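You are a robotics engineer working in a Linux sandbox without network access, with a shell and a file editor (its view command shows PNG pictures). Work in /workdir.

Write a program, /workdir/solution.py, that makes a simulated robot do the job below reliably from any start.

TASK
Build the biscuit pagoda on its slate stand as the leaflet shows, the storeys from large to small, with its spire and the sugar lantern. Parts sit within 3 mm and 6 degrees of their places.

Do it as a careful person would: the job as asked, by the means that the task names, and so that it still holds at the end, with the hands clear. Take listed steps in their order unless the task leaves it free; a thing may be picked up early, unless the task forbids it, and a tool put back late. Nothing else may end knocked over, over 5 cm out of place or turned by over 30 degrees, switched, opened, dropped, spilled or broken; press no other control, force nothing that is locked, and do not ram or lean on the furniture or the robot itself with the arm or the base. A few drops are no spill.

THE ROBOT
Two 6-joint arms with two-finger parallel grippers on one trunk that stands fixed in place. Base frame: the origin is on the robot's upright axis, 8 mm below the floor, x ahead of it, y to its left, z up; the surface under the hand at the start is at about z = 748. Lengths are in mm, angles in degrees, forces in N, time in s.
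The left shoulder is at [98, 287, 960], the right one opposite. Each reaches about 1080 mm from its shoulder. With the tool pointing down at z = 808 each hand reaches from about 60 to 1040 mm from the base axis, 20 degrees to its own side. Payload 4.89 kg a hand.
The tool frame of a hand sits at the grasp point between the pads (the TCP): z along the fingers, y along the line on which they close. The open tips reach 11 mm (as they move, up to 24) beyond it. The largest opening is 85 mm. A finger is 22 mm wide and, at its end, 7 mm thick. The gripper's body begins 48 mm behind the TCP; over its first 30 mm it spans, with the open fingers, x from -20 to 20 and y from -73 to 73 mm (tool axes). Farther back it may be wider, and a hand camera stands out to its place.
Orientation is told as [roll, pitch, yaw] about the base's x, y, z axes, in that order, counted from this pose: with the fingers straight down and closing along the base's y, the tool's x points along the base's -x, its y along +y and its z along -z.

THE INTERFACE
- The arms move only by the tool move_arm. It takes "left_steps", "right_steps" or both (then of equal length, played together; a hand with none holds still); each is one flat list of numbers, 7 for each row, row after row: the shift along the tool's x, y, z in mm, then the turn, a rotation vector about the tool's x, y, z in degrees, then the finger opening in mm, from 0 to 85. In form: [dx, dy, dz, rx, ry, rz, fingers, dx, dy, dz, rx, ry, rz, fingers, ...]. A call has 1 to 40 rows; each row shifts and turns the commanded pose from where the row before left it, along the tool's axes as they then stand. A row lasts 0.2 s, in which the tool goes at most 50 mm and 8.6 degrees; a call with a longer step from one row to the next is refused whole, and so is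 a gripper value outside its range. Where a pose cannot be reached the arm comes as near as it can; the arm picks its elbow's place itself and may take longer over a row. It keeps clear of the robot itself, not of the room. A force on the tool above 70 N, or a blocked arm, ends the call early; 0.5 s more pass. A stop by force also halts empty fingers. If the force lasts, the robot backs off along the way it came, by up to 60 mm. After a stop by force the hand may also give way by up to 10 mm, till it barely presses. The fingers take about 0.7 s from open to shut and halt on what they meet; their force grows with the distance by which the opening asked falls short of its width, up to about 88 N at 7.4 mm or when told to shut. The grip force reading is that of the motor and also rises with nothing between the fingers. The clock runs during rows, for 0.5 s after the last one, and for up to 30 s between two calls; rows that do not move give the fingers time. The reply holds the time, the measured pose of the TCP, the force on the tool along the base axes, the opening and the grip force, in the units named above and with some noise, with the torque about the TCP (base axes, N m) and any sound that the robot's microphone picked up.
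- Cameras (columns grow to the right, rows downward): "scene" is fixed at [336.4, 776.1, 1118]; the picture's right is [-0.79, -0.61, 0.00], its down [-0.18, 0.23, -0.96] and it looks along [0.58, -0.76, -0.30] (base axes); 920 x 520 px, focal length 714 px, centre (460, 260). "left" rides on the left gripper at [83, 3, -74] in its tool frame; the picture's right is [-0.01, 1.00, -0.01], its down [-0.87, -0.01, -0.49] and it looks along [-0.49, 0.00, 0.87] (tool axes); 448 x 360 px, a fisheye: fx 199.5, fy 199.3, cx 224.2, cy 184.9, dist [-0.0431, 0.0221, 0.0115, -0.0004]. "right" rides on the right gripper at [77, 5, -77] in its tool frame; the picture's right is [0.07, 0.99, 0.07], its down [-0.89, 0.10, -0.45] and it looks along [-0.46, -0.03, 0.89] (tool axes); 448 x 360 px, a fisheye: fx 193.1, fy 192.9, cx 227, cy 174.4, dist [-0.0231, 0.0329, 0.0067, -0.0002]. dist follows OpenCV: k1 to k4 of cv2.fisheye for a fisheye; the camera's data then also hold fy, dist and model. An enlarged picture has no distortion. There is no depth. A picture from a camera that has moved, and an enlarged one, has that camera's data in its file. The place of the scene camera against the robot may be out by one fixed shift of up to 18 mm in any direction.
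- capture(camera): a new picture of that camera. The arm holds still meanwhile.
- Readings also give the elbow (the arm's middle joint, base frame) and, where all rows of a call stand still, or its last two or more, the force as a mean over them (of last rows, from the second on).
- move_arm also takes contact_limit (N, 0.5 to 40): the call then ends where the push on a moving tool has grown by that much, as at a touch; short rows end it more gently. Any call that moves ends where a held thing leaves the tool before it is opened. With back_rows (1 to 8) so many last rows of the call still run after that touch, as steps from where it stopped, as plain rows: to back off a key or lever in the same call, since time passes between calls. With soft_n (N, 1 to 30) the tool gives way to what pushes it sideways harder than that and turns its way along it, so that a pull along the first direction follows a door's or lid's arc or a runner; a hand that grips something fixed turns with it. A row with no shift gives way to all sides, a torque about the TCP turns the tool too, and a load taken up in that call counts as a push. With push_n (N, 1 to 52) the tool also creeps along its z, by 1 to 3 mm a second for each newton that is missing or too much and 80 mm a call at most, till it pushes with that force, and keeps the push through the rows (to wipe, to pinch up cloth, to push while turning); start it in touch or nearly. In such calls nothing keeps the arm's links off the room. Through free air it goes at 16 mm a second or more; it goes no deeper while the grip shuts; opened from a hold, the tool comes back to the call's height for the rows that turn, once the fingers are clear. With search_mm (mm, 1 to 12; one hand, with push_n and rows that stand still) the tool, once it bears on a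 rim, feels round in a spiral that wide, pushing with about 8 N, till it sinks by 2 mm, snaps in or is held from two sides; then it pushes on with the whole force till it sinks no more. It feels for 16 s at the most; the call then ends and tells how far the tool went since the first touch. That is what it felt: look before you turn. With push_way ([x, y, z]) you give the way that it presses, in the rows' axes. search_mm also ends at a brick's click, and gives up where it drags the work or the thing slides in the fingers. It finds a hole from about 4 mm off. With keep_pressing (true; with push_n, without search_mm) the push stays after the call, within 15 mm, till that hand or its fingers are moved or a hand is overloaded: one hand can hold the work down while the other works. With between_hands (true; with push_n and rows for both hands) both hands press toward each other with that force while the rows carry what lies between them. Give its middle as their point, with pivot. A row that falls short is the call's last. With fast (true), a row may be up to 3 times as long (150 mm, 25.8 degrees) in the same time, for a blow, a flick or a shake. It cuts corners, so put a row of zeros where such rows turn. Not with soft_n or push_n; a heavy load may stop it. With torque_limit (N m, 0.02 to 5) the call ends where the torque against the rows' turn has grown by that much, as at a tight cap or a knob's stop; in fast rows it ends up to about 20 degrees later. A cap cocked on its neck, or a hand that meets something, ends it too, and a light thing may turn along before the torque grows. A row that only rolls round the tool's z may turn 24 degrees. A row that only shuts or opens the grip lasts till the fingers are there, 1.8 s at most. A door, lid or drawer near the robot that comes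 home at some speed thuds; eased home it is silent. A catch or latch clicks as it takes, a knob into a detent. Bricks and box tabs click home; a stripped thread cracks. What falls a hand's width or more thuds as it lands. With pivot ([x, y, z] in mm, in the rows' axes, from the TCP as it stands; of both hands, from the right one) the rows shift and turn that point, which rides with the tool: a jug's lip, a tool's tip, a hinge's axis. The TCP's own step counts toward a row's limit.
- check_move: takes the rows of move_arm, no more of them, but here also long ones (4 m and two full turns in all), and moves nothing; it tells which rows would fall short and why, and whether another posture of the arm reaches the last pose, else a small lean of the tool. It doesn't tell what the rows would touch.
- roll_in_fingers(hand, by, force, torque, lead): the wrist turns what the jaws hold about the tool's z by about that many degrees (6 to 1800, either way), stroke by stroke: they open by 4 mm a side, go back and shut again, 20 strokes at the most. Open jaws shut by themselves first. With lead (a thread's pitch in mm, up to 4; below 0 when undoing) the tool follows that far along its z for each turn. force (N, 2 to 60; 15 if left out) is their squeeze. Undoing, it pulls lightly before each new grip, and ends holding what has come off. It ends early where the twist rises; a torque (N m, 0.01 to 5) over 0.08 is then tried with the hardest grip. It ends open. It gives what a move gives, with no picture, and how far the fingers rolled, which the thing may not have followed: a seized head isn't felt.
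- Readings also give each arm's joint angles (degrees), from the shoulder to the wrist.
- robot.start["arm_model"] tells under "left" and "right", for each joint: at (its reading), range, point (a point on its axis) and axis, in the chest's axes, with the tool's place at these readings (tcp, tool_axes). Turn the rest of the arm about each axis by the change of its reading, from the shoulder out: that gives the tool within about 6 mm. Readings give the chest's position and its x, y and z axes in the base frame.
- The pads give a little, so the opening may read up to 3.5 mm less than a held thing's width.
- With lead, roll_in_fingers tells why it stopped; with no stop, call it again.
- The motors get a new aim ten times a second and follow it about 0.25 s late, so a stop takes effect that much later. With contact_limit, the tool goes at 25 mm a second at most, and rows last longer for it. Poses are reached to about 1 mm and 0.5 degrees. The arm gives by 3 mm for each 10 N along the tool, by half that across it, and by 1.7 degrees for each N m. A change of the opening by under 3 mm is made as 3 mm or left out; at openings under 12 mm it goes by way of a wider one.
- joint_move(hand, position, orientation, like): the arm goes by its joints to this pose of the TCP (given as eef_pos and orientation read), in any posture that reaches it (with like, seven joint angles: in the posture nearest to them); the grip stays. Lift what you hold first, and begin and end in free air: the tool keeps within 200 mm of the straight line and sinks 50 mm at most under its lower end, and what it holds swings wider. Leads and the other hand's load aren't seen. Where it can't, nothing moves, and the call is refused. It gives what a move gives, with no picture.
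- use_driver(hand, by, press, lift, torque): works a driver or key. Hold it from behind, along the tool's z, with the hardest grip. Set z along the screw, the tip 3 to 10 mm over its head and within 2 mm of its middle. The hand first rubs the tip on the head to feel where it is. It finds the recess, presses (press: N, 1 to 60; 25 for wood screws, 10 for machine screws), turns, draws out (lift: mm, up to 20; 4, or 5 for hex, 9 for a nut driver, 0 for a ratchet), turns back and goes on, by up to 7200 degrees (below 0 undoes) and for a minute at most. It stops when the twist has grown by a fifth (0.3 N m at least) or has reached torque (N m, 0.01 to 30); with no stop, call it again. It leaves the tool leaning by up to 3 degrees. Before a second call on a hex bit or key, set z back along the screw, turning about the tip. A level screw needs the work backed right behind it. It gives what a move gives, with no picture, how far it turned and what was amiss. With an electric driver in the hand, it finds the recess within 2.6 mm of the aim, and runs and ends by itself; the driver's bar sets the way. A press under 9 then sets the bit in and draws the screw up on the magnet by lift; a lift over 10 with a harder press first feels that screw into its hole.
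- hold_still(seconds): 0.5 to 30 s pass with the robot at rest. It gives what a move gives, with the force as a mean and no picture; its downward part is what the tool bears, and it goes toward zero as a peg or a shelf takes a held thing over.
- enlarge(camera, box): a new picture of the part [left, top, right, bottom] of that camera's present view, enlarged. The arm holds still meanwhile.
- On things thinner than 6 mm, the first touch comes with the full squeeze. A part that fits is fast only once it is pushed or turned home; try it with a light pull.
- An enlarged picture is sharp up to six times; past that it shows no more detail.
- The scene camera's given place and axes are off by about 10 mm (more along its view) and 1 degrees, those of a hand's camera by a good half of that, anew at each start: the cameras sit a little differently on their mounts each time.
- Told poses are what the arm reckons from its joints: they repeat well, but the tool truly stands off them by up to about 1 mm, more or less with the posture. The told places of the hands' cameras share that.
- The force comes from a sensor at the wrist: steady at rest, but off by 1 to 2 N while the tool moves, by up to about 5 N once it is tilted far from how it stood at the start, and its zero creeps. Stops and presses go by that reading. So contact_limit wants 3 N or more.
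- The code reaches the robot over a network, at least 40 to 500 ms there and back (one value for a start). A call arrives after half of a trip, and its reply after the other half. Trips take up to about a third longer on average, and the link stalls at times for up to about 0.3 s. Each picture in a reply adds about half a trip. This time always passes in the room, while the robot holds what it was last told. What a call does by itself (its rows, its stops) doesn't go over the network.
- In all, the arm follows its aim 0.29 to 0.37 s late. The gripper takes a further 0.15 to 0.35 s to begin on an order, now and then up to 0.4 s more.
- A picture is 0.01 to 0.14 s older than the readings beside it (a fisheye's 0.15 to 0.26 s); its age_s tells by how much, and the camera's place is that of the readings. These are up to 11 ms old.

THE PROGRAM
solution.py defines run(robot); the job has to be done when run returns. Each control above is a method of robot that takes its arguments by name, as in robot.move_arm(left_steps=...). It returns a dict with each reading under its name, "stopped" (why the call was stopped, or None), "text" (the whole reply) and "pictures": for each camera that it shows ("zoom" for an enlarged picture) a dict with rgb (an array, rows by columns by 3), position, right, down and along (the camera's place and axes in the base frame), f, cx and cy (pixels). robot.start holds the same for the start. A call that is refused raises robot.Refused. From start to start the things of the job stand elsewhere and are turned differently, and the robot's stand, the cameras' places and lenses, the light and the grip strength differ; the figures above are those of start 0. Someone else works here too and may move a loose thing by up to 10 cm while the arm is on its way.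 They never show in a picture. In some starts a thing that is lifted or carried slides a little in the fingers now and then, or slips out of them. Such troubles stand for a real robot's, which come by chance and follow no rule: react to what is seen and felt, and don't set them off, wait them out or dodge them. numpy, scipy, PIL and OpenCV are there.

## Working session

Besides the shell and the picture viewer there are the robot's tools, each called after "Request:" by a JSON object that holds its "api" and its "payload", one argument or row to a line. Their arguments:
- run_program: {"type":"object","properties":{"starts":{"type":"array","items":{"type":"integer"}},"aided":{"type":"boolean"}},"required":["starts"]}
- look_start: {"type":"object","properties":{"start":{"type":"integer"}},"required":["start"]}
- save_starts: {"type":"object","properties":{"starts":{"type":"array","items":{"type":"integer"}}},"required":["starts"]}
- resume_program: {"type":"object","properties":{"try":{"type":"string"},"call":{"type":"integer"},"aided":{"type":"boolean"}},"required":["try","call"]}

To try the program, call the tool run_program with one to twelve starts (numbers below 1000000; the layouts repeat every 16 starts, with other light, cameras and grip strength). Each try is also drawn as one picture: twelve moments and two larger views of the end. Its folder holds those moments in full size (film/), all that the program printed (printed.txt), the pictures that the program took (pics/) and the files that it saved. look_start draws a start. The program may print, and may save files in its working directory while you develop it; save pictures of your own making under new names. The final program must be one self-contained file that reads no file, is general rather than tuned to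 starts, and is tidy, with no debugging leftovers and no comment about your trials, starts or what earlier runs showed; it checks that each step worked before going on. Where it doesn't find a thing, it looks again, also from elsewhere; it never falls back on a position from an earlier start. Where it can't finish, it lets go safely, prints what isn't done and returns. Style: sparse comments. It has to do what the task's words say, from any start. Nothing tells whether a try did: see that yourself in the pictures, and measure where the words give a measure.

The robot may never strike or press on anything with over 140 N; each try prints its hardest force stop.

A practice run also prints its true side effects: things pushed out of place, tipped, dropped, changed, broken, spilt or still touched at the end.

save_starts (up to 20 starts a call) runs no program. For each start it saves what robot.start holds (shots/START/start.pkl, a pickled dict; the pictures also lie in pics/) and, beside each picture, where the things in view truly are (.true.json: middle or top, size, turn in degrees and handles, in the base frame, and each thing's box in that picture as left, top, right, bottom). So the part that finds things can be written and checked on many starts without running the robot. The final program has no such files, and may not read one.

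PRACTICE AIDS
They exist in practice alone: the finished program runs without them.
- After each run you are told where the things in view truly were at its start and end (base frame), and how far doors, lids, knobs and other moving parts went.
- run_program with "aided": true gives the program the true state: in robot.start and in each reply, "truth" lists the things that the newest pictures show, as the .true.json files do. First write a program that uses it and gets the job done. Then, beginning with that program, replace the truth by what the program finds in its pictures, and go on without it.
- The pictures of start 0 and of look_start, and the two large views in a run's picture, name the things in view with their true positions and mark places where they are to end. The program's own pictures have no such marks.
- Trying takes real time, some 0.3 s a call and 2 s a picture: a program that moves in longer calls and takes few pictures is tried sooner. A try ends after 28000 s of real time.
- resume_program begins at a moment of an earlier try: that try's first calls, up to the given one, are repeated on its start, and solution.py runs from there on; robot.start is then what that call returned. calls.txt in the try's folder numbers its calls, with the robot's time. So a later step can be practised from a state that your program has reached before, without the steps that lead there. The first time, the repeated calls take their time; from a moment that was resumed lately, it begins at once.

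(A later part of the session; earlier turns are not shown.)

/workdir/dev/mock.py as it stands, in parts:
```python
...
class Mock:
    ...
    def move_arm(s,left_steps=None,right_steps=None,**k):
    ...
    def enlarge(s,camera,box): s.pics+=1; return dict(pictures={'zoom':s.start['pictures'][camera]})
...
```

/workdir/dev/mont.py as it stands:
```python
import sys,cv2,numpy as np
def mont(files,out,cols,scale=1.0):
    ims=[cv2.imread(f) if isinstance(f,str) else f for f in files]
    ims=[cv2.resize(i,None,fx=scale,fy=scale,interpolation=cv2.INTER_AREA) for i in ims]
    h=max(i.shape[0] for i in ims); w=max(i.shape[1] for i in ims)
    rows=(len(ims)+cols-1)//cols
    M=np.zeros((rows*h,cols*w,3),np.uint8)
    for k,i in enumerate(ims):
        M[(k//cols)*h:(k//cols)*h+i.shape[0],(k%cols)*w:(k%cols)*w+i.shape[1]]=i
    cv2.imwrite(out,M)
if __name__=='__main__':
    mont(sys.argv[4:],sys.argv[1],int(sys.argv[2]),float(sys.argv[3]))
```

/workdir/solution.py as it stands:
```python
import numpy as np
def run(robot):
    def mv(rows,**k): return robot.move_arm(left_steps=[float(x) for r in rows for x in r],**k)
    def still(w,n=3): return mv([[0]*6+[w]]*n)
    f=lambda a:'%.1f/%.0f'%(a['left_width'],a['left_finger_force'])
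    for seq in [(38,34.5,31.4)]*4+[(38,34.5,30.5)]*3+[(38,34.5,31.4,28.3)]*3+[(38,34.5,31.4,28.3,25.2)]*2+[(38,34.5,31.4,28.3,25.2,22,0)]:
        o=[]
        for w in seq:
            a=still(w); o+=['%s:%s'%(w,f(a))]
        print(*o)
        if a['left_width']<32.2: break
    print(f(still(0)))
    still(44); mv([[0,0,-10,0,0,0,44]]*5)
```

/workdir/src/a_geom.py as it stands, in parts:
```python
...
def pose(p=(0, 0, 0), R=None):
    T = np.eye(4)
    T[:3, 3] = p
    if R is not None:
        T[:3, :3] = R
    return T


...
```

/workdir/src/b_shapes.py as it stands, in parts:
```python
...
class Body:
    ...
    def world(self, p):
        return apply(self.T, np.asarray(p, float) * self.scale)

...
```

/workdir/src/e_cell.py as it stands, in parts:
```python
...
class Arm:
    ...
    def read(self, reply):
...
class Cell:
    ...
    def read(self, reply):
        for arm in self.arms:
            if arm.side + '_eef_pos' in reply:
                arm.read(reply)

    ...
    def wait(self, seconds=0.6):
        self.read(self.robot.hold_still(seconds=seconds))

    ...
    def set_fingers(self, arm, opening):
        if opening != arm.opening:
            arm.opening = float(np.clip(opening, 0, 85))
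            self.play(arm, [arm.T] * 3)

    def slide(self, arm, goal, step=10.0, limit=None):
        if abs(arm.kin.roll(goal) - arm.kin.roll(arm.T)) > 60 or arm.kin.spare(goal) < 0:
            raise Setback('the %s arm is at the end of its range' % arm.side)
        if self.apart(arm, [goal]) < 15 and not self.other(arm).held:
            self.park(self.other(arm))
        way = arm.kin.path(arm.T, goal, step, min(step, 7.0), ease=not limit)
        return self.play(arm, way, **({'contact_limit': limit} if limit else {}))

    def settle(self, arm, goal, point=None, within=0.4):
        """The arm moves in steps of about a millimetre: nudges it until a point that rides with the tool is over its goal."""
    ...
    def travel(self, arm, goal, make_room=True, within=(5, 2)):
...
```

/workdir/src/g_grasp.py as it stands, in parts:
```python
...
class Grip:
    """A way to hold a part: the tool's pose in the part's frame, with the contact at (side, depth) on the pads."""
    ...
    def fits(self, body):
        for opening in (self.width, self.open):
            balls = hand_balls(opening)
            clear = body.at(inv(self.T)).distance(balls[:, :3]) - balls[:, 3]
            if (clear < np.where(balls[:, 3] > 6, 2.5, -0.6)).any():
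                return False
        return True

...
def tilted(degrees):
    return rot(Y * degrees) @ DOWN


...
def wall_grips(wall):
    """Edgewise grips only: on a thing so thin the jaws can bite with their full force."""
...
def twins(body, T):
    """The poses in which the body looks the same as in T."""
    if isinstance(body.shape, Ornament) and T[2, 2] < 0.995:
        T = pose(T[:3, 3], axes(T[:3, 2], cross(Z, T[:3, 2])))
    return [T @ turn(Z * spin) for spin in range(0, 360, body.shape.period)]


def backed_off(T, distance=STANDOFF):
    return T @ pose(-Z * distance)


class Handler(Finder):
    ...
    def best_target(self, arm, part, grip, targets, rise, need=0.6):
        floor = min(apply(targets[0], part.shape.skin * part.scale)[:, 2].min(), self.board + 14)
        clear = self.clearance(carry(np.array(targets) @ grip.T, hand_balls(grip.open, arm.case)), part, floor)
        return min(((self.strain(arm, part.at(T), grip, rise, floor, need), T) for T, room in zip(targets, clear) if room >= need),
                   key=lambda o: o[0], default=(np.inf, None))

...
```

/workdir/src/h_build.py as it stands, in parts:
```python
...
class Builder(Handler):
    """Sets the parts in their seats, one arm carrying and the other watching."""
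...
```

```bash
cd /workdir; cat dev/mock.py; cat dev/lib.py | head -60; cat dev/sub.py; cat /tmp/t.py 2>/dev/null | head -30
```

```text
exec(open('/workdir/dev/lib.py').read())
import json
class Mock:
    class Refused(Exception): pass
    def __init__(s,start):
        s.start=start; s.state={k:v for k,v in start.items() if k.startswith(('left_','right_'))}; s.calls=0; s.rows=0; s.pics=0
    def T(s,h): return pose(s.state[h+'_eef_pos'],Rotation.from_euler('xyz',s.state[h+'_orientation'],degrees=True).as_matrix()@DOWN)
    def move_arm(s,left_steps=None,right_steps=None,**k):
        s.calls+=1
        for h,st in (('left',left_steps),('right',right_steps)):
            if st is None: continue
            T=s.T(h)
            for r in np.reshape(st,(-1,7)):
                assert norm(r[:3])<=50 and norm(r[3:6])<=8.6,r
                T=T@pose(r[:3],rot(r[3:6])); s.rows+=1
            s.state[h+'_eef_pos']=T[:3,3]; s.state[h+'_orientation']=Rotation.from_matrix(T[:3,:3]@DOWN).as_euler('xyz',degrees=True); s.state[h+'_width']=r[6]+1; s.state[h+'_finger_force']=12 if r[6] else 70
        return dict(s.state,stopped=None)
    def hold_still(s,seconds): s.calls+=1; return dict(s.state,stopped=None)
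    def capture(s,camera): s.pics+=1; return dict(pictures={camera:s.start['pictures'][camera]})
    def enlarge(s,camera,box): s.pics+=1; return dict(pictures={'zoom':s.start['pictures'][camera]})
track=lambda *a,**k:0.9; agreement=lambda *a,**k:0.9; refine=lambda *a,**k:None
Cell.view_of=lambda self,arm,p: View(p,arm.T@arm.camera,None)
def setup(n):
    start=pickle.load(open('/workdir/shots/%d/start.pkl'%n,'rb')); seen={}
    for f in glob.glob('/workdir/shots/%d/pics/*.true.json'%n):
        for t in json.load(open(f))['things']: seen[t['name'],t['tilt']>170]=t
    s=seen['slate pagoda stand',False]['size'][0]/210
    m=Mock(start); b=Builder(m)
    for t in true_bodies(seen.values(),s):
        w=t.name.split()
        p=b.stand if 'slate' in w else b.spire if 'spire' in w else b.lantern if 'lantern' in w else next(p for p in b.parts if p.name.startswith(w[0]) and ('roof' in p.name if 'roof' in w else p.name.endswith('down' if 'dn' in w else 'up')))
        p.T,p.scale=t.T,s
        if isinstance(p.shape,Ornament) and p.T[2,2]<0.9:
            flip=(p.T[0,2]>0) if p.T[2,2]<0.3 else p.T[1,2]<0
            if flip: p.T=pose(p.middle,rot(Z*180))@shifted(p.T,-p.middle)
    b.board=b.stand.world((0,0,-24))[2]; b.calibrate=lambda:[b.gauge_fingers(a) for a in b.arms]
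    b.back=max([b.back]+[x.middle[0]+60 for x in b.known() if not isinstance(x.shape,Ornament)])
    return m,b
if __name__=='__main__':
  for n in map(int,sys.argv[1:]):
    m,b=setup(n); out=[]
    if any(p.T is None for p in b.parts): print(n,'no truth for',[p.name for p in b.parts if p.T is None]); continue
    ch=b.choose
    def choose(part,*a,**k):
        t=time.time(); p=ch(part,*a,**k); nm=''.join(w[0] for w in part.name.split() if w!='slot')
        out.append('%s:%s'%(nm,'NONE' if not p else '%s%d/%d%s'%(p[0].side[0].upper(),angle((p[2]@p[1].T)[:3,2],-Z),angle((p[3]@p[1].T)[:3,2],-Z),'*%d'%round(angle(p[2][:3,2],part.T[:3,2])) if angle(p[2][:3,2],part.T[:3,2])>1 else ''))+('(%ds)'%(time.time()-t) if time.time()-t>5 else ''))
        return p
    b.choose=choose
    ho=b.hand_over
    b.hand_over=lambda *a:(out.append('HANDOVER'),ho(*a))
    t=time.time(); b.build(); b.withdraw()
    print(n,len(b.placed),' '.join(out),'calls',m.calls,'rows',m.rows,'pics',m.pics,'%.0fs'%(time.time()-t),flush=True)
import sys,pickle,glob,time
sys.path.insert(0,'/workdir/dev')
from mont import mont
for f in sorted(glob.glob('/workdir/src/*.py')): exec(compile(open(f).read(),f,'exec'))
np.set_printoptions(precision=2,suppress=True,linewidth=170)
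def draw(view,bodies,others=(),up=1,balls=False,label=''):
    im=cv2.resize(view.rgb[:,:,::-1],None,fx=up,fy=up,interpolation=cv2.INTER_CUBIC)
    for b in bodies:
        t=Trace(view,b,list(bodies)+list(others))
        if not len(t): continue
        for u,h in zip((t.uv+.5)*up-.5,t.match(1.0).hits()):
            cv2.circle(im,(int(u[0]*16),int(u[1]*16)),14,(255,60,0) if h else (255,0,255),-1,cv2.LINE_AA,4)
    if balls:
        for b in view.balls:
            if norm(b[:3]-view.eye)>b[3]+20 and (b[:3]-view.eye)@view.T[:3,2]>20:
                u=view.project(b[:3])*up
                if np.abs(u).max()<3000: cv2.circle(im,(int(u[0]),int(u[1])),int(b[3]*view.pixels_per_mm(b[:3])*up),(0,255,0),1)
    if label: cv2.putText(im,label,(4,16),0,0.55,(0,0,255),2)
    return im
def brief(T): return '%s %s'%(T[:3,3].round(2),Rotation.from_matrix(T[:3,:3]).as_euler('xyz',degrees=True).round(2))
class Run:
    def __init__(s,d):
        s.d=d if d.startswith('/') else '/workdir/runs/'+d
        D=pickle.load(open(s.d+'/rec.pkl','rb')); s.rec=D['rec']; s.views=D['views']
        s.files=sorted((f for f in glob.glob(s.d+'/pics/*.png') if not f.split('/')[-1].startswith('000_')),key=lambda f:int(f.split('/')[-1].split('_')[0]))
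    def view(s,n):
        lens,T,balls,white=s.views[n]
        f=s.files[lens['idx']] if 'idx' in lens else s.files[sorted(s.views).index(n)]
        return View(dict(lens,rgb=cv2.imread(f)[:,:,::-1].copy()),T,balls.astype(float))
SH={}
def shape_of(name,tilt=0):
    k=(name,tilt>90 if 'wall' in name else 0)
    if k not in SH:
        i=['large','middle','small'].index(name.split()[0]) if name.split()[0] in('large','middle','small') else 0
        SH[k]=Wall((44,38,32)[i],5-i,-1 if tilt>90 else 1) if 'wall' in name else Roof((66,58,50)[i],i==2) if 'roof' in name else spire_shape() if 'spire' in name else lantern_shape() if 'lantern' in name else Stand() if 'slate' in name else None
    return SH[k]
def true_bodies(truth,s):
    out=[]
    for t in truth:
        sh=shape_of(t['name'],t['tilt'])
        if sh is None: continue
        R=rot(Z*t['yaw'])
        if 'wall' not in t['name']: R=R@rot(X*t['tilt'])
        out.append(Body(t['name']+(' dn' if t['tilt']>170 else ''),sh,pose(np.array(t['centre'])-R@sh.middle*s,R),s))
    return out
def all_truth(r):
    seen={}
    for n in sorted(r.views):
        for t in r.views[n][0]['truth'] or []: seen[t['name'],t['tilt']>170]=t
    return list(seen.values())
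def mkbody(name,T,s):
    return Body(name,shape_of(name.replace(',',''),180 if 'down' in name else 0),T,s)
def state(r):
    S=pickle.load(open(r.d+'/state.pkl','rb')); S['B']=[mkbody(*b) for b in S['bodies']]; return S
def sub(f,*pairs):
    f=f if f.startswith('/') else '/workdir/src/'+f
    s=open(f).read()
    for a,b in pairs:
        assert s.count(a)==1,(f,s.count(a),a); s=s.replace(a,b)
    open(f,'w').write(s)
def cut(f,a,b,new):
    f=f if f.startswith('/') else '/workdir/src/'+f
    s=open(f).read(); i=s.index(a); j=s.index(b,i+1) if b else len(s)
    open(f,'w').write(s[:i]+new+s[j:])
exec(open('/workdir/dev/mock.py').read().split("if __name__")[0])
for n in map(int,sys.argv[1:]):
    m,b=setup(n); out=[]
    if any(p.T is None for p in b.parts): print(n,'no truth for',[p.name for p in b.parts if p.T is None]); continue
    for part in b.parts:
        t=time.time(); p=b.choose(part,grips(part),twins(part,b.seat(part)),b.joints(part)[0]+HOVER); nm=''.join(w[0] for w in part.name.split() if w!='slot')
        out.append('%s:%s'%(nm,'NONE' if not p else '%s%d/%d%s%s'%(p[0].side[0].upper(),angle((p[2]@p[1].T)[:3,2],-Z),angle((p[3]@p[1].T)[:3,2],-Z),'t'*(p[1].touch is not None),'*%d'%round(angle(p[2][:3,2],part.T[:3,2])) if angle(p[2][:3,2],part.T[:3,2])>1 else ''))+('(%ds)'%(time.time()-t) if time.time()-t>5 else ''))
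        part.T=b.seat(part); b.placed.append(part)
    print(n,*out,flush=True)
```

```bash
cd /workdir; cat > dev/ex5.py <<'E'
def from_truth(robot):
    b=Builder(robot); tr=robot.start['truth']
    st=next(t for t in tr if 'slate' in t['name']); s=(st['size'][0]+st['size'][1])/350
    for t in tr:
        w=t['name'].split()
        p=b.stand if 'slate' in w else b.spire if 'spire' in w else b.lantern if 'lantern' in w else next((p for p in b.parts if p.name.startswith(w[0]) and ('roof' in p.name if 'roof' in w else p.name.endswith('down' if t['tilt']>170 else 'up'))),None)
        if p is None: continue
        R=rot(Z*t['yaw']); p.T=pose(np.array(t['centre'])-R@p.shape.middle*s,R); p.scale=s
    b.board=b.stand.world((0,0,-24))[2]
    for p in b.parts:
        if p.T is None: p.T=pose((2000,0,0))
    b.back=1100
    return b
def run(robot):
    b=from_truth(robot); arm=b.arms[0]; s=b.stand.scale
    b.set_fingers(arm,0); b.wait(); print('shut %.0f s %.3f'%(arm.pinch,s),end=' ')
    for w in (85,77,73.9,70.8,67.7,66,65,64.5,62.5): b.set_fingers(arm,w); print('%.1f'%(arm.width-w),end=' ')
    print()
    stair=[4,0.4,-2.7,-5.8,4,0.4,-2.7]; short=[5,2,-1.1]*4; fast=[6,-1.3]*3
    for i,seq in ((3,stair),(4,short),(6,fast),(0,stair),(1,short),(7,None)):
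        p=b.parts[i]
        if p.T[0,3]>1900: continue
        opts=[g for g in sorted(wall_grips(p),key=lambda g:g.cost) if (g.touch is not None)==(i<2) and g.fits(p)]
        for g in opts:
            c,T=b.best_target(arm,p,g,twins(p,p.T),20)
            if np.isfinite(c): break
        else: continue
        b.set_fingers(arm,g.open); b.travel(arm,backed_off(T@g.T)); b.slide(arm,T@g.T,3,5); b.settle(arm,T@g.T)
        print(p.name[0],p.name[-2:],end=': ')
        for d in seq or []:
            b.set_fingers(arm,g.width+d)
            if d<3: print('%s>%.1f/%.0f'%(d,arm.width-g.width,arm.pinch),end=' ')
        if seq is None:
            for k in range(3):
                b.set_fingers(arm,g.width+5)
                b.read(robot.move_arm(left_steps=[x for d in np.linspace(5,-2,30) for x in [0]*6+[float(g.width+d)]])); arm.opening=g.width-2
                print('ramp>%.1f/%.0f'%(arm.width-g.width,arm.pinch),end=' ')
        print()
        b.set_fingers(arm,g.open); b.slide(arm,backed_off(T@g.T),8)
E
cat src/*.py dev/ex5.py > solution.py
```

```text
(no output)
```

Request:
{"api": "run_program", "payload": {
  "starts": [3,10,4,5,9,12],
  "aided": true
}}

```text
start 3: the program ran to its end; ended at 197 s after 99 calls; force stops 0; side effects: none; picture: runs/019_start3/film.png
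truly, at the start (base frame, mm): slate pagoda stand middle [812.0, 184.0, 760.0], turned -80.0 degrees; large wall biscuit middle [870.0, 567.0, 782.0], turned -61.0 degrees; large chocolate roof middle [925.0, -3.0, 761.0], turned -96.0 degrees; large wall biscuit middle [773.0, 370.0, 782.0], turned -61.0 degrees; middle wall biscuit middle [852.0, 414.0, 782.0], turned -61.0 degrees; small wall biscuit middle [931.0, 459.0, 782.0], turned -61.0 degrees; middle chocolate roof middle [924.0, -145.0, 761.0], turned 179.0 degrees; small wall biscuit middle [791.0, 523.0, 782.0], turned -61.0 degrees; small chocolate roof middle [774.0, 3.0, 761.0], turned 102.0 degrees; middle wall biscuit middle [712.0, 478.0, 782.0], turned -61.0 degrees; gilded chocolate spire middle [824.0, -201.0, 786.0], turned -76.0 degrees; sugar lantern middle [748.0, -198.0, 784.0], turned -40.0 degrees; ornament holder middle [772.0, -143.0, 757.0], turned 38.0 degrees; biscuit holder middle [822.0, 469.0, 755.0], turned 119.0 degrees; white prep board middle [835.0, 193.0, 743.0], turned -88.0 degrees
truly, at the end (base frame, mm): slate pagoda stand middle [812.0, 184.0, 760.0], turned -80.0 degrees; large wall biscuit middle [871.0, 567.0, 782.0], turned -61.0 degrees; large chocolate roof middle [925.0, -3.0, 761.0], turned -96.0 degrees; large wall biscuit middle [773.0, 370.0, 782.0], turned -61.0 degrees; middle wall biscuit middle [852.0, 414.0, 782.0], turned -61.0 degrees; small wall biscuit middle [931.0, 457.0, 782.0], turned -61.0 degrees; middle chocolate roof middle [924.0, -145.0, 761.0], turned 179.0 degrees; small wall biscuit middle [791.0, 522.0, 782.0], turned -61.0 degrees; small chocolate roof middle [774.0, 3.0, 761.0], turned 102.0 degrees; middle wall biscuit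 middle [713.0, 478.0, 782.0], turned -61.0 degrees; gilded chocolate spire middle [824.0, -201.0, 786.0], turned -76.0 degrees; sugar lantern middle [748.0, -198.0, 784.0], turned -40.0 degrees; biscuit holder middle [822.0, 468.0, 755.0], turned 119.0 degrees; white prep board middle [835.0, 193.0, 743.0], turned -88.0 degrees; ornament holder middle [772.0, -143.0, 757.0], turned 38.0 degrees; leaflet middle [1140.0, 277.0, 870.0], turned -92.0 degrees
shut 29 s 0.954 0.0 0.0 0.6 0.5 0.7 -0.8 0.2 0.7 -0.2 
m up: 0.4>0.6/0 -2.7>-1.2/8 -5.8>-3.7/12 0.4>0.6/0 -2.7>-1.9/1 
m wn: 2>2.0/0 -1.1>-0.5/2 2>2.4/0 -1.1>-0.5/2 2>2.7/0 -1.1>-0.1/1 2>2.7/0 -1.1>-0.5/2 
s up: -1.3>-0.6/3 -1.3>-0.3/2 -1.3>-0.6/3 
l up: 0.4>0.9/0 -2.7>-4.2/2 -5.8>-6.3/0 0.4>0.9/0 -2.7>-2.4/0 
l wn: 2>1.6/0 -1.1>-1.3/1 2>2.0/0 -1.1>-0.9/1 2>2.0/0 -1.1>-0.9/0 2>2.0/0 -1.1>-0.9/0 
s wn: ramp>-0.3/1 ramp>-0.6/2 ramp>-0.3/2

start 10: the program ran to its end; ended at 211 s after 101 calls; force stops 0; side effects: none; picture: runs/019_start10/film.png
truly, at the start (base frame, mm): slate pagoda stand middle [834.0, 17.0, 766.0], turned -102.0 degrees; large wall biscuit middle [973.0, 335.0, 788.0], turned -88.0 degrees; large chocolate roof middle [950.0, -196.0, 767.0], turned 84.0 degrees; large wall biscuit middle [792.0, 201.0, 788.0], turned -88.0 degrees; middle wall biscuit middle [885.0, 205.0, 788.0], turned -88.0 degrees; small wall biscuit middle [978.0, 208.0, 788.0], turned -88.0 degrees; middle chocolate roof middle [958.0, -351.0, 767.0], turned -9.0 degrees; small wall biscuit middle [880.0, 332.0, 788.0], turned -88.0 degrees; small chocolate roof middle [796.0, -176.0, 767.0], turned 157.0 degrees; middle wall biscuit middle [787.0, 328.0, 788.0], turned -88.0 degrees; gilded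 chocolate spire middle [743.0, -420.0, 793.0], turned -118.0 degrees; sugar lantern middle [723.0, -310.0, 787.0], turned -128.0 degrees; ornament holder middle [803.0, -332.0, 762.0], turned -90.0 degrees; white prep board middle [879.0, 5.0, 748.0], turned -90.0 degrees
truly, at the end (base frame, mm): slate pagoda stand middle [834.0, 17.0, 766.0], turned -102.0 degrees; large wall biscuit middle [973.0, 335.0, 788.0], turned -88.0 degrees; large chocolate roof middle [950.0, -196.0, 767.0], turned 84.0 degrees; large wall biscuit middle [792.0, 201.0, 788.0], turned -88.0 degrees; middle wall biscuit middle [885.0, 205.0, 788.0], turned -88.0 degrees; small wall biscuit middle [978.0, 208.0, 788.0], turned -88.0 degrees; middle chocolate roof middle [958.0, -351.0, 767.0], turned -9.0 degrees; small wall biscuit middle [881.0, 332.0, 788.0], turned -88.0 degrees; small chocolate roof middle [796.0, -176.0, 767.0], turned 157.0 degrees; middle wall biscuit middle [787.0, 328.0, 788.0], turned -88.0 degrees; gilded chocolate spire middle [743.0, -420.0, 793.0], turned -118.0 degrees; sugar lantern middle [723.0, -310.0, 787.0], turned -128.0 degrees; biscuit holder middle [883.0, 268.0, 761.0], turned 92.0 degrees; ornament holder middle [803.0, -332.0, 762.0], turned -90.0 degrees; white prep board middle [879.0, 5.0, 748.0], turned -90.0 degrees
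shut 28 s 0.977 -0.2 -0.2 0.1 -0.1 0.3 2.0 -0.2 0.3 -0.4 
m up: 0.4>0.8/0 -2.7>-0.7/4 -5.8>-1.5/13 0.4>0.8/0 -2.7>-0.7/4 
m wn: 2>2.0/0 -1.1>-0.3/1 2>2.5/0 -1.1>-0.3/1 2>1.7/0 -1.1>-0.3/2 2>2.5/0 -1.1>-0.3/1 
s up: -1.3>-0.4/3 -1.3>-0.1/1 -1.3>-0.4/3 
l up: 0.4>0.8/0 -2.7>-0.3/5 -5.8>-0.9/14 0.4>0.3/0 -2.7>-0.3/6 
l wn: 2>2.4/0 -1.1>0.0/1 2>1.5/0 -1.1>-0.3/3 2>2.4/0 -1.1>-0.3/3 2>2.4/0 -1.1>-0.3/3 
s wn: ramp>-0.4/3 ramp>-0.4/3 ramp>-0.4/3

start 4: the program ran to its end; ended at 186 s after 97 calls; force stops 0; side effects: none; picture: runs/019_start4/film.png
truly, at the start (base frame, mm): slate pagoda stand middle [871.0, 90.0, 758.0], turned 99.0 degrees; large wall biscuit middle [942.0, 385.0, 780.0], turned -100.0 degrees; large chocolate roof middle [932.0, -120.0, 759.0], turned 14.0 degrees; large wall biscuit middle [737.0, 293.0, 780.0], turned -100.0 degrees; middle wall biscuit middle [829.0, 276.0, 780.0], turned -100.0 degrees; small wall biscuit middle [920.0, 260.0, 780.0], turned -100.0 degrees; middle chocolate roof middle [905.0, -288.0, 759.0], turned 71.0 degrees; small wall biscuit middle [851.0, 401.0, 780.0], turned -100.0 degrees; small chocolate roof middle [762.0, -113.0, 759.0], turned -18.0 degrees; middle wall biscuit middle [760.0, 417.0, 780.0], turned -100.0 degrees; gilded chocolate spire middle [811.0, -396.0, 773.0], turned -64.0 degrees; sugar lantern middle [695.0, -305.0, 779.0], turned -131.0 degrees; ornament holder middle [774.0, -274.0, 754.0], turned -90.0 degrees; biscuit holder middle [840.0, 339.0, 753.0], turned 80.0 degrees
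truly, at the end (base frame, mm): slate pagoda stand middle [871.0, 90.0, 758.0], turned 99.0 degrees; large wall biscuit middle [942.0, 385.0, 780.0], turned -100.0 degrees; large chocolate roof middle [932.0, -120.0, 759.0], turned 14.0 degrees; large wall biscuit middle [738.0, 292.0, 780.0], turned -100.0 degrees; middle wall biscuit middle [828.0, 276.0, 780.0], turned -100.0 degrees; small wall biscuit middle [920.0, 259.0, 780.0], turned -100.0 degrees; middle chocolate roof middle [905.0, -288.0, 759.0], turned 71.0 degrees; small wall biscuit middle [851.0, 400.0, 780.0], turned -100.0 degrees; small chocolate roof middle [762.0, -113.0, 759.0], turned -18.0 degrees; middle wall biscuit middle [760.0, 417.0, 780.0], turned -100.0 degrees; gilded chocolate spire middle [811.0, -396.0, 773.0], turned -64.0 degrees; sugar lantern middle [695.0, -305.0, 779.0], turned -131.0 degrees; biscuit holder middle [840.0, 339.0, 753.0], turned 80.0 degrees; white prep board middle [849.0, 65.0, 740.0], turned -90.0 degrees; ornament holder middle [774.0, -274.0, 754.0], turned -90.0 degrees; short divider strip middle [852.0, 287.0, 492.0], turned 0.0 degrees
shut 34 s 0.974 0.0 0.2 0.5 0.4 0.7 -0.8 0.2 0.7 -0.1 
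m up: 0.4>0.4/0 -2.7>-0.4/10 -5.8>-1.2/25 0.4>0.8/0 -2.7>-0.4/10 
m wn: 2>2.4/0 -1.1>-0.0/1 2>2.8/0 -1.1>-0.4/3 2>2.4/0 -1.1>-0.0/1 2>2.8/0 -1.1>-0.4/3 
s up: -1.3>-0.4/2 -1.3>-0.4/3 -1.3>-0.4/3 
l up: 0.4>0.5/0 -2.7>-2.7/4 -5.8>-7.9/1 0.4>0.1/0 -2.7>-2.7/0 
l wn: 2>2.1/0 -1.1>-0.3/2 2>1.7/0 -1.1>-0.3/4 2>1.7/0 -1.1>-0.3/4 2>1.7/0 -1.1>-0.3/4 
s wn: ramp>-0.4/6 ramp>-0.8/1 ramp>-0.4/6

start 5: the program ran to its end; ended at 218 s after 111 calls; force stops 0; side effects: none; picture: runs/019_start5/film.png
truly, at the start (base frame, mm): slate pagoda stand middle [785.0, 113.0, 753.0], turned 157.0 degrees; large wall biscuit middle [959.0, 384.0, 775.0], turned -102.0 degrees; large chocolate roof middle [948.0, -108.0, 754.0], turned 177.0 degrees; large wall biscuit middle [755.0, 300.0, 775.0], turned -102.0 degrees; middle wall biscuit middle [844.0, 281.0, 775.0], turned -102.0 degrees; small wall biscuit middle [933.0, 262.0, 775.0], turned -102.0 degrees; middle chocolate roof middle [936.0, -297.0, 754.0], turned 150.0 degrees; small wall biscuit middle [870.0, 403.0, 775.0], turned -102.0 degrees; small chocolate roof middle [770.0, -132.0, 754.0], turned -93.0 degrees; middle wall biscuit middle [781.0, 422.0, 775.0], turned -102.0 degrees; gilded chocolate spire middle [846.0, -219.0, 780.0], turned 28.0 degrees; sugar lantern middle [894.0, -355.0, 774.0], turned 106.0 degrees; biscuit holder middle [857.0, 342.0, 748.0], turned 78.0 degrees; ornament holder middle [789.0, -274.0, 750.0], turned -88.0 degrees; white prep board middle [853.0, 82.0, 736.0], turned -88.0 degrees
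truly, at the end (base frame, mm): slate pagoda stand middle [785.0, 113.0, 753.0], turned 157.0 degrees; large wall biscuit middle [959.0, 384.0, 775.0], turned -102.0 degrees; large chocolate roof middle [948.0, -108.0, 754.0], turned 177.0 degrees; large wall biscuit middle [755.0, 300.0, 775.0], turned -102.0 degrees; middle wall biscuit middle [844.0, 281.0, 775.0], turned -102.0 degrees; small wall biscuit middle [933.0, 261.0, 775.0], turned -102.0 degrees; middle chocolate roof middle [936.0, -297.0, 754.0], turned 150.0 degrees; small wall biscuit middle [870.0, 403.0, 775.0], turned -102.0 degrees; small chocolate roof middle [770.0, -132.0, 754.0], turned -93.0 degrees; middle wall biscuit middle [781.0, 422.0, 775.0], turned -102.0 degrees; gilded chocolate spire middle [846.0, -219.0, 780.0], turned 28.0 degrees; sugar lantern middle [894.0, -355.0, 774.0], turned 106.0 degrees; biscuit holder middle [857.0, 342.0, 748.0], turned 78.0 degrees; white prep board middle [853.0, 82.0, 736.0], turned -88.0 degrees; leaflet middle [1172.0, 152.0, 863.0], turned -92.0 degrees; ornament holder middle [789.0, -274.0, 750.0], turned -88.0 degrees
shut 23 s 0.957 0.0 0.0 0.6 0.5 0.7 -0.8 0.2 0.7 -0.2 
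m up: 0.4>0.4/0 -2.7>-0.7/6 -5.8>-1.4/15 0.4>0.7/0 -2.7>-0.7/7 
m wn: 2>2.5/0 -1.1>-0.0/1 2>1.8/0 -1.1>-0.3/3 2>2.5/0 -1.1>-0.0/1 2>1.8/0 -1.1>-0.3/3 
s up: -1.3>-0.1/1 -1.3>-0.5/2 -1.3>-0.5/3 
l up: 0.4>0.4/0 -2.7>-0.7/7 -5.8>-1.0/15 0.4>0.8/0 -2.7>-0.7/7 
l wn: 2>2.2/0 -1.1>0.1/1 2>1.9/0 -1.1>0.1/2 2>1.5/0 -1.1>0.1/2 2>1.5/0 -1.1>0.1/2 
s wn: ramp>-0.5/4 ramp>-0.5/3 ramp>-0.5/2

start 9: the program ran to its end; ended at 231 s after 119 calls; force stops 0; side effects: none; picture: runs/019_start9/film.png
truly, at the start (base frame, mm): slate pagoda stand middle [838.0, 58.0, 768.0], turned -92.0 degrees; large wall biscuit middle [938.0, 404.0, 790.0], turned -98.0 degrees; large chocolate roof middle [952.0, -116.0, 769.0], turned -117.0 degrees; large wall biscuit middle [747.0, 309.0, 790.0], turned -98.0 degrees; middle wall biscuit middle [834.0, 297.0, 790.0], turned -98.0 degrees; small wall biscuit middle [921.0, 284.0, 790.0], turned -98.0 degrees; middle chocolate roof middle [949.0, -279.0, 769.0], turned 79.0 degrees; small wall biscuit middle [851.0, 416.0, 790.0], turned -98.0 degrees; small chocolate roof middle [765.0, -153.0, 769.0], turned -96.0 degrees; middle wall biscuit middle [763.0, 428.0, 790.0], turned -98.0 degrees; gilded chocolate spire middle [821.0, -202.0, 794.0], turned 88.0 degrees; sugar lantern middle [783.0, -346.0, 792.0], turned 99.0 degrees; ornament holder middle [757.0, -297.0, 765.0], turned -91.0 degrees; biscuit holder middle [842.0, 356.0, 764.0], turned 82.0 degrees; white prep board middle [860.0, 69.0, 751.0], turned -89.0 degrees
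truly, at the end (base frame, mm): slate pagoda stand middle [838.0, 58.0, 768.0], turned -92.0 degrees; large wall biscuit middle [939.0, 404.0, 790.0], turned -98.0 degrees; large chocolate roof middle [952.0, -116.0, 769.0], turned -117.0 degrees; large wall biscuit middle [746.0, 309.0, 790.0], turned -98.0 degrees; middle wall biscuit middle [834.0, 297.0, 790.0], turned -98.0 degrees; small wall biscuit middle [921.0, 285.0, 790.0], turned -98.0 degrees; middle chocolate roof middle [949.0, -279.0, 769.0], turned 79.0 degrees; small wall biscuit middle [851.0, 416.0, 790.0], turned -98.0 degrees; small chocolate roof middle [765.0, -153.0, 769.0], turned -96.0 degrees; middle wall biscuit middle [763.0, 428.0, 790.0], turned -98.0 degrees; gilded chocolate spire middle [821.0, -202.0, 794.0], turned 88.0 degrees; sugar lantern middle [783.0, -346.0, 792.0], turned 99.0 degrees; biscuit holder middle [842.0, 356.0, 764.0], turned 82.0 degrees; ornament holder middle [757.0, -297.0, 765.0], turned -91.0 degrees; white prep board middle [860.0, 69.0, 751.0], turned -89.0 degrees
shut 64 s 0.929 0.0 0.2 0.5 0.4 0.7 -0.8 0.2 0.7 -0.1 
m up: 0.4>0.6/0 -2.7>-0.6/8 -5.8>-1.8/28 0.4>0.2/0 -2.7>-1.0/9 
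m wn: 2>2.6/0 -1.1>-0.2/2 2>2.6/0 -1.1>-0.6/4 2>2.2/0 -1.1>-0.2/2 2>2.6/0 -1.1>-0.2/2 
s up: -1.3>-0.2/4 -1.3>-0.2/2 -1.3>-0.5/5 
l up: 0.4>0.1/0 -2.7>-0.6/13 -5.8>-0.9/33 0.4>0.1/0 -2.7>-0.6/14 
l wn: 2>1.8/0 -1.1>-0.9/2 2>1.8/0 -1.1>-0.9/1 2>2.2/0 -1.1>-0.9/0 2>2.2/0 -1.1>-0.9/0 
s wn: ramp>-0.5/6 ramp>-0.5/6 ramp>-0.5/5

start 12: the program ran to its end; ended at 209 s after 95 calls; force stops 0; side effects: none; picture: runs/019_start12/film.png
truly, at the start (base frame, mm): slate pagoda stand middle [764.0, 144.0, 773.0], turned -179.0 degrees; large wall biscuit middle [740.0, 333.0, 794.0], turned 84.0 degrees; large chocolate roof middle [925.0, -63.0, 774.0], turned 79.0 degrees; large wall biscuit middle [930.0, 434.0, 794.0], turned 84.0 degrees; middle wall biscuit middle [842.0, 444.0, 794.0], turned 84.0 degrees; small wall biscuit middle [753.0, 453.0, 794.0], turned 84.0 degrees; middle chocolate roof middle [906.0, -215.0, 774.0], turned 105.0 degrees; small wall biscuit middle [829.0, 323.0, 794.0], turned 84.0 degrees; small chocolate roof middle [767.0, -56.0, 774.0], turned 174.0 degrees; middle wall biscuit middle [917.0, 313.0, 794.0], turned 84.0 degrees; gilded chocolate spire middle [694.0, -151.0, 798.0], turned -13.0 degrees; sugar lantern middle [750.0, -282.0, 793.0], turned -69.0 degrees; ornament holder middle [769.0, -206.0, 769.0], turned -90.0 degrees; biscuit holder middle [835.0, 383.0, 768.0], turned -96.0 degrees
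truly, at the end (base frame, mm): slate pagoda stand middle [764.0, 144.0, 773.0], turned -179.0 degrees; large wall biscuit middle [740.0, 333.0, 794.0], turned 84.0 degrees; large chocolate roof middle [925.0, -63.0, 774.0], turned 79.0 degrees; large wall biscuit middle [930.0, 434.0, 794.0], turned 84.0 degrees; middle wall biscuit middle [842.0, 444.0, 794.0], turned 84.0 degrees; small wall biscuit middle [754.0, 453.0, 794.0], turned 84.0 degrees; middle chocolate roof middle [906.0, -215.0, 774.0], turned 105.0 degrees; small wall biscuit middle [829.0, 323.0, 794.0], turned 84.0 degrees; small chocolate roof middle [767.0, -56.0, 774.0], turned 174.0 degrees; middle wall biscuit middle [916.0, 313.0, 794.0], turned 84.0 degrees; gilded chocolate spire middle [694.0, -151.0, 798.0], turned -13.0 degrees; sugar lantern middle [750.0, -282.0, 793.0], turned -69.0 degrees; biscuit holder middle [835.0, 383.0, 768.0], turned -96.0 degrees; white prep board middle [848.0, 121.0, 756.0], turned -90.0 degrees; leaflet middle [1141.0, 139.0, 883.0], turned -92.0 degrees; ornament holder middle [769.0, -206.0, 769.0], turned -90.0 degrees
shut 15 s 0.934 0.0 0.3 0.1 0.2 0.4 -0.9 0.1 0.6 -0.3 
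m up: 0.4>-0.0/0 -2.7>-0.3/4 -5.8>-0.7/11 0.4>0.8/0 -2.7>-0.3/5 
m wn: 2>2.3/0 -1.1>-0.0/1 2>1.9/0 -1.1>-0.3/1 2>1.9/0 -1.1>-0.3/2 2>2.6/0 -1.1>-0.3/2 
s up: -1.3>-0.2/1 -1.3>-0.2/2 -1.3>-0.2/2 
l up: 0.4>0.1/0 -2.7>0.1/5 -5.8>-0.3/13 0.4>0.1/0 -2.7>0.1/6 
l wn: 2>2.3/0 -1.1>0.1/2 2>1.5/0 -1.1>0.1/2 2>1.9/0 -1.1>0.1/2 2>1.9/0 -1.1>0.1/2 
s wn: ramp>-0.2/4 ramp>-0.2/3 ramp>-0.2/4
```

```bash
cd /workdir; ls runs/017_start3/pics | head; python - <<'E'
import cv2,glob,numpy as np
f=sorted(glob.glob('/workdir/runs/017_start3/pics/*zoom*.png'))
cv2.imwrite('/tmp/a.png',np.hstack([cv2.imread(x) for x in (f[0],f[-1])]))
E
```

```text
271_zoom.json
271_zoom.png
285_zoom.json
285_zoom.png
299_zoom.json
299_zoom.png
313_zoom.json
313_zoom.png
```

View /tmp/a.png

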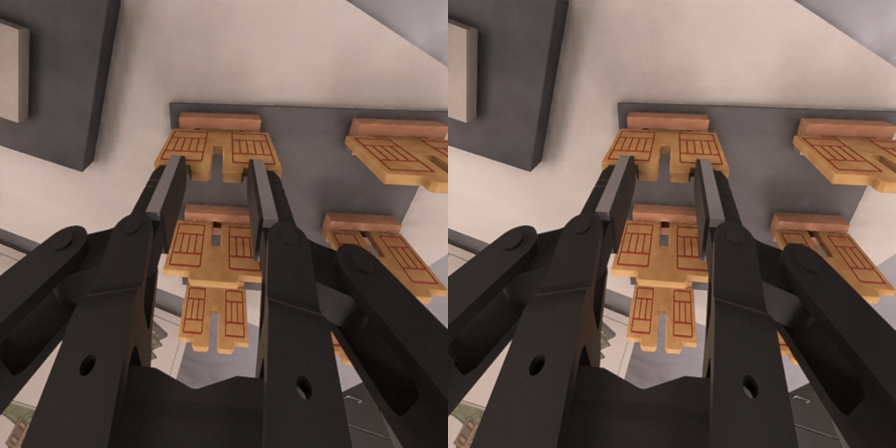

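```bash
cd /workdir; cat > dev/ex4.py <<'E'
import numpy as np
def run(robot):
    def mv(rows,**k): return robot.move_arm(left_steps=[float(x) for r in rows for x in r],**k)
    def still(w,n=3): return mv([[0]*6+[w]]*n)
    def extent():
        im=robot.enlarge(camera='left',box=[175,140,270,235])['pictures']['zoom']['rgb'].astype(float)[165:205]
        amber=((im[...,0]-im[...,2])>45).mean(0)
        x=np.nonzero(amber>0.02)[0]; a,b=x[0],x[-1]
        return (b-a+1)-(1-amber[a:a+40]).sum()-(1-amber[b-39:b+1]).sum()
    still(60); e0=extent(); w=34.5
    for dz,seqs in ((1.0,[(5,2,-1.1)]*2+[(4,-1.5)]*3+[(5,1.2,-1.9)]*2),(-1.0,[(5,2,-1.1)]*2+[(4,-1.5)]*3),(1.0,[(4,-2.5)]*2+[(4,-3.8)]*2)):
        a=mv([[0,0,dz,0,0,0,44]]+[[0]*6+[44]]*3); print(a['left_eef_pos'],a['left_ft_force'])
        for seq in seqs:
            for d in seq: a=still(w+d)
            still(60); e=extent()
            print(seq,'%.1f/%.0f'%(a['left_width']-w,a['left_finger_force']),a['left_ft_force'],'%.3f'%(e/e0))
            w=34.5*e/e0
    still(44); mv([[0,0,-10,0,0,0,44]]*5)
E
cp dev/ex4.py solution.py
```

```text
(no output)
```

Request:
{"api": "resume_program", "payload": {
  "try": "015_start3",
  "call": 216
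}}

```text
start 3: the program ran to its end; ended at 550 s after 77 calls; force stops 0; side effects: pagoda walla broken; picture: runs/020_start3/film.png
truly, at the start (base frame, mm): slate pagoda stand middle [812.0, 184.0, 760.0], turned -80.0 degrees; large wall biscuit middle [870.0, 567.0, 782.0], turned -61.0 degrees; large chocolate roof middle [925.0, -3.0, 761.0], turned -96.0 degrees; large wall biscuit middle [773.0, 370.0, 782.0], turned -61.0 degrees; middle wall biscuit middle [852.0, 414.0, 782.0], turned -61.0 degrees; small wall biscuit middle [931.0, 459.0, 782.0], turned -61.0 degrees; middle chocolate roof middle [924.0, -145.0, 761.0], turned 179.0 degrees; small wall biscuit middle [791.0, 523.0, 782.0], turned -61.0 degrees; small chocolate roof middle [774.0, 3.0, 761.0], turned 102.0 degrees; middle wall biscuit middle [712.0, 478.0, 782.0], turned -61.0 degrees; gilded chocolate spire middle [824.0, -201.0, 786.0], turned -76.0 degrees; sugar lantern middle [748.0, -198.0, 784.0], turned -40.0 degrees; ornament holder middle [772.0, -143.0, 757.0], turned 38.0 degrees; biscuit holder middle [822.0, 469.0, 755.0], turned 119.0 degrees; white prep board middle [835.0, 193.0, 743.0], turned -88.0 degrees
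truly, at the end (base frame, mm): slate pagoda stand middle [812.0, 184.0, 760.0], turned -80.0 degrees; large wall biscuit middle [870.0, 567.0, 782.0], turned -61.0 degrees; large chocolate roof middle [925.0, -3.0, 761.0], turned -96.0 degrees; large wall biscuit middle [775.0, 368.0, 782.0], turned -61.0 degrees; middle wall biscuit middle [852.0, 414.0, 782.0], turned -61.0 degrees; small wall biscuit middle [931.0, 459.0, 782.0], turned -61.0 degrees; middle chocolate roof middle [924.0, -145.0, 761.0], turned 179.0 degrees; small wall biscuit middle [791.0, 523.0, 782.0], turned -61.0 degrees; small chocolate roof middle [774.0, 3.0, 761.0], turned 102.0 degrees; middle wall biscuit middle [712.0, 478.0, 782.0], turned -61.0 degrees; gilded chocolate spire middle [824.0, -201.0, 786.0], turned -76.0 degrees; sugar lantern middle [748.0, -198.0, 784.0], turned -40.0 degrees; ornament holder middle [772.0, -143.0, 757.0], turned 38.0 degrees; biscuit holder middle [822.0, 469.0, 755.0], turned 119.0 degrees; white prep board middle [835.0, 193.0, 743.0], turned -88.0 degrees; leaflet middle [1140.0, 277.0, 870.0], turned -92.0 degrees
[772.9, 370.6, 824.0] [0.1, -0.5, 0.8]
(5, 2, -1.1) -0.7/3 [0.3, -0.9, 3.5] 0.988
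(5, 2, -1.1) -0.3/4 [-0.4, -0.6, 3.9] 0.993
(4, -1.5) -0.4/5 [0.0, -0.2, 1.7] 0.990
(4, -1.5) -0.4/5 [0.0, -0.4, 1.7] 0.990
(4, -1.5) -0.3/5 [0.2, -0.9, 2.1] 0.991
(5, 1.2, -1.9) -0.4/6 [0.2, -0.8, 3.3] 0.991
(5, 1.2, -1.9) -0.4/5 [0.1, -0.4, 2.7] 0.988
[773.0, 369.9, 824.6] [0.2, -0.6, 0.7]
(5, 2, -1.1) -1.0/0 [0.4, -0.5, 0.7] 0.995
(5, 2, -1.1) -1.2/0 [0.3, -0.5, 0.7] 0.995
(4, -1.5) -1.2/0 [0.4, -0.4, 0.6] 0.995
(4, -1.5) -1.2/0 [0.4, -0.3, 0.6] 0.995
(4, -1.5) -1.2/0 [0.6, -0.4, 0.7] 0.995
[772.7, 369.9, 824.1] [0.2, -0.6, 0.7]
(4, -2.5) -2.3/0 [0.4, 0.0, 2.6] 0.990
(4, -2.5) -2.1/0 [0.6, -0.4, 1.7] 0.985
(4, -3.8) -4.1/0 [0.3, -0.4, 1.9] 0.984
(4, -3.8) -3.7/0 [0.3, -0.6, 1.2] 0.982
```

```bash
cd /workdir; python - <<'E'
import cv2,glob,numpy as np
f=sorted(glob.glob('/workdir/runs/020_start3/pics/*zoom*.png')); print(len(f))
ims=[cv2.imread(x)[110:310] for x in f]
sel=[0,1,2,5,6,7,8,12,16]
for i in sel: cv2.putText(ims[i],str(i),(5,20),0,0.7,(0,0,255),2)
cv2.imwrite('/tmp/a.png',np.vstack([np.hstack([ims[i] for i in sel[k:k+3]]) for k in (0,3,6)]))
E
```

```text
17
```

View /tmp/a.png

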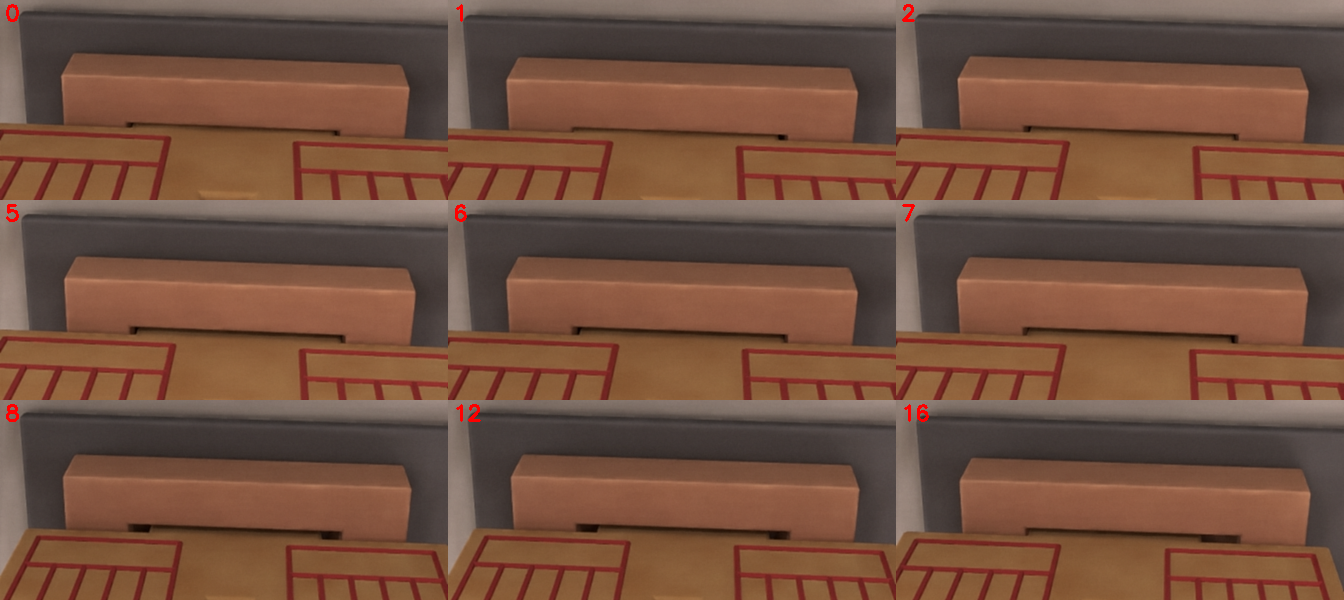

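```bash
cd /workdir; python - <<'E'
s=open('dev/ex5.py').read()
s=s[:s.index('def run(robot)')]+'''def run(robot):
    b=from_truth(robot); arm=b.arms[0]; s=b.stand.scale; t=7*s
    print('t %.2f'%t)
    for i,o,fr in ((0,0.5,[2.7]),(1,0.8,[2.5]),(3,1.1,[2.1]),(4,0.8,[]),(6,1.5,[1.7]),(7,2.5,[0.8])):
        p=b.parts[i]
        if p.T[0,3]>1900: continue
        for tilt,x in itertools.product((0,15,-15,30,-30),(16,-16)):
            g=Grip((x,0,10),tilted(tilt),t,0,play=5)
            c,T=b.best_target(arm,p,g,twins(p,p.T),20)
            if np.isfinite(c): break
        else: continue
        b.set_fingers(arm,g.open); b.travel(arm,backed_off(T@g.T)); b.slide(arm,T@g.T,3,5); b.settle(arm,T@g.T)
        print(o,fr,end=': ')
        for k in range(10):
            for d in [7+0.37*(k%3)]+fr+[-o]: b.set_fingers(arm,t+d)
            print('%.1f/%.0f'%(arm.width,arm.pinch),end=' ')
            if arm.pinch>20: break
        print()
        b.set_fingers(arm,g.open); b.slide(arm,backed_off(T@g.T),8)
'''
open('dev/ex6.py','w').write(s)
E
cat src/*.py dev/ex6.py > solution.py
```

```text
(no output)
```

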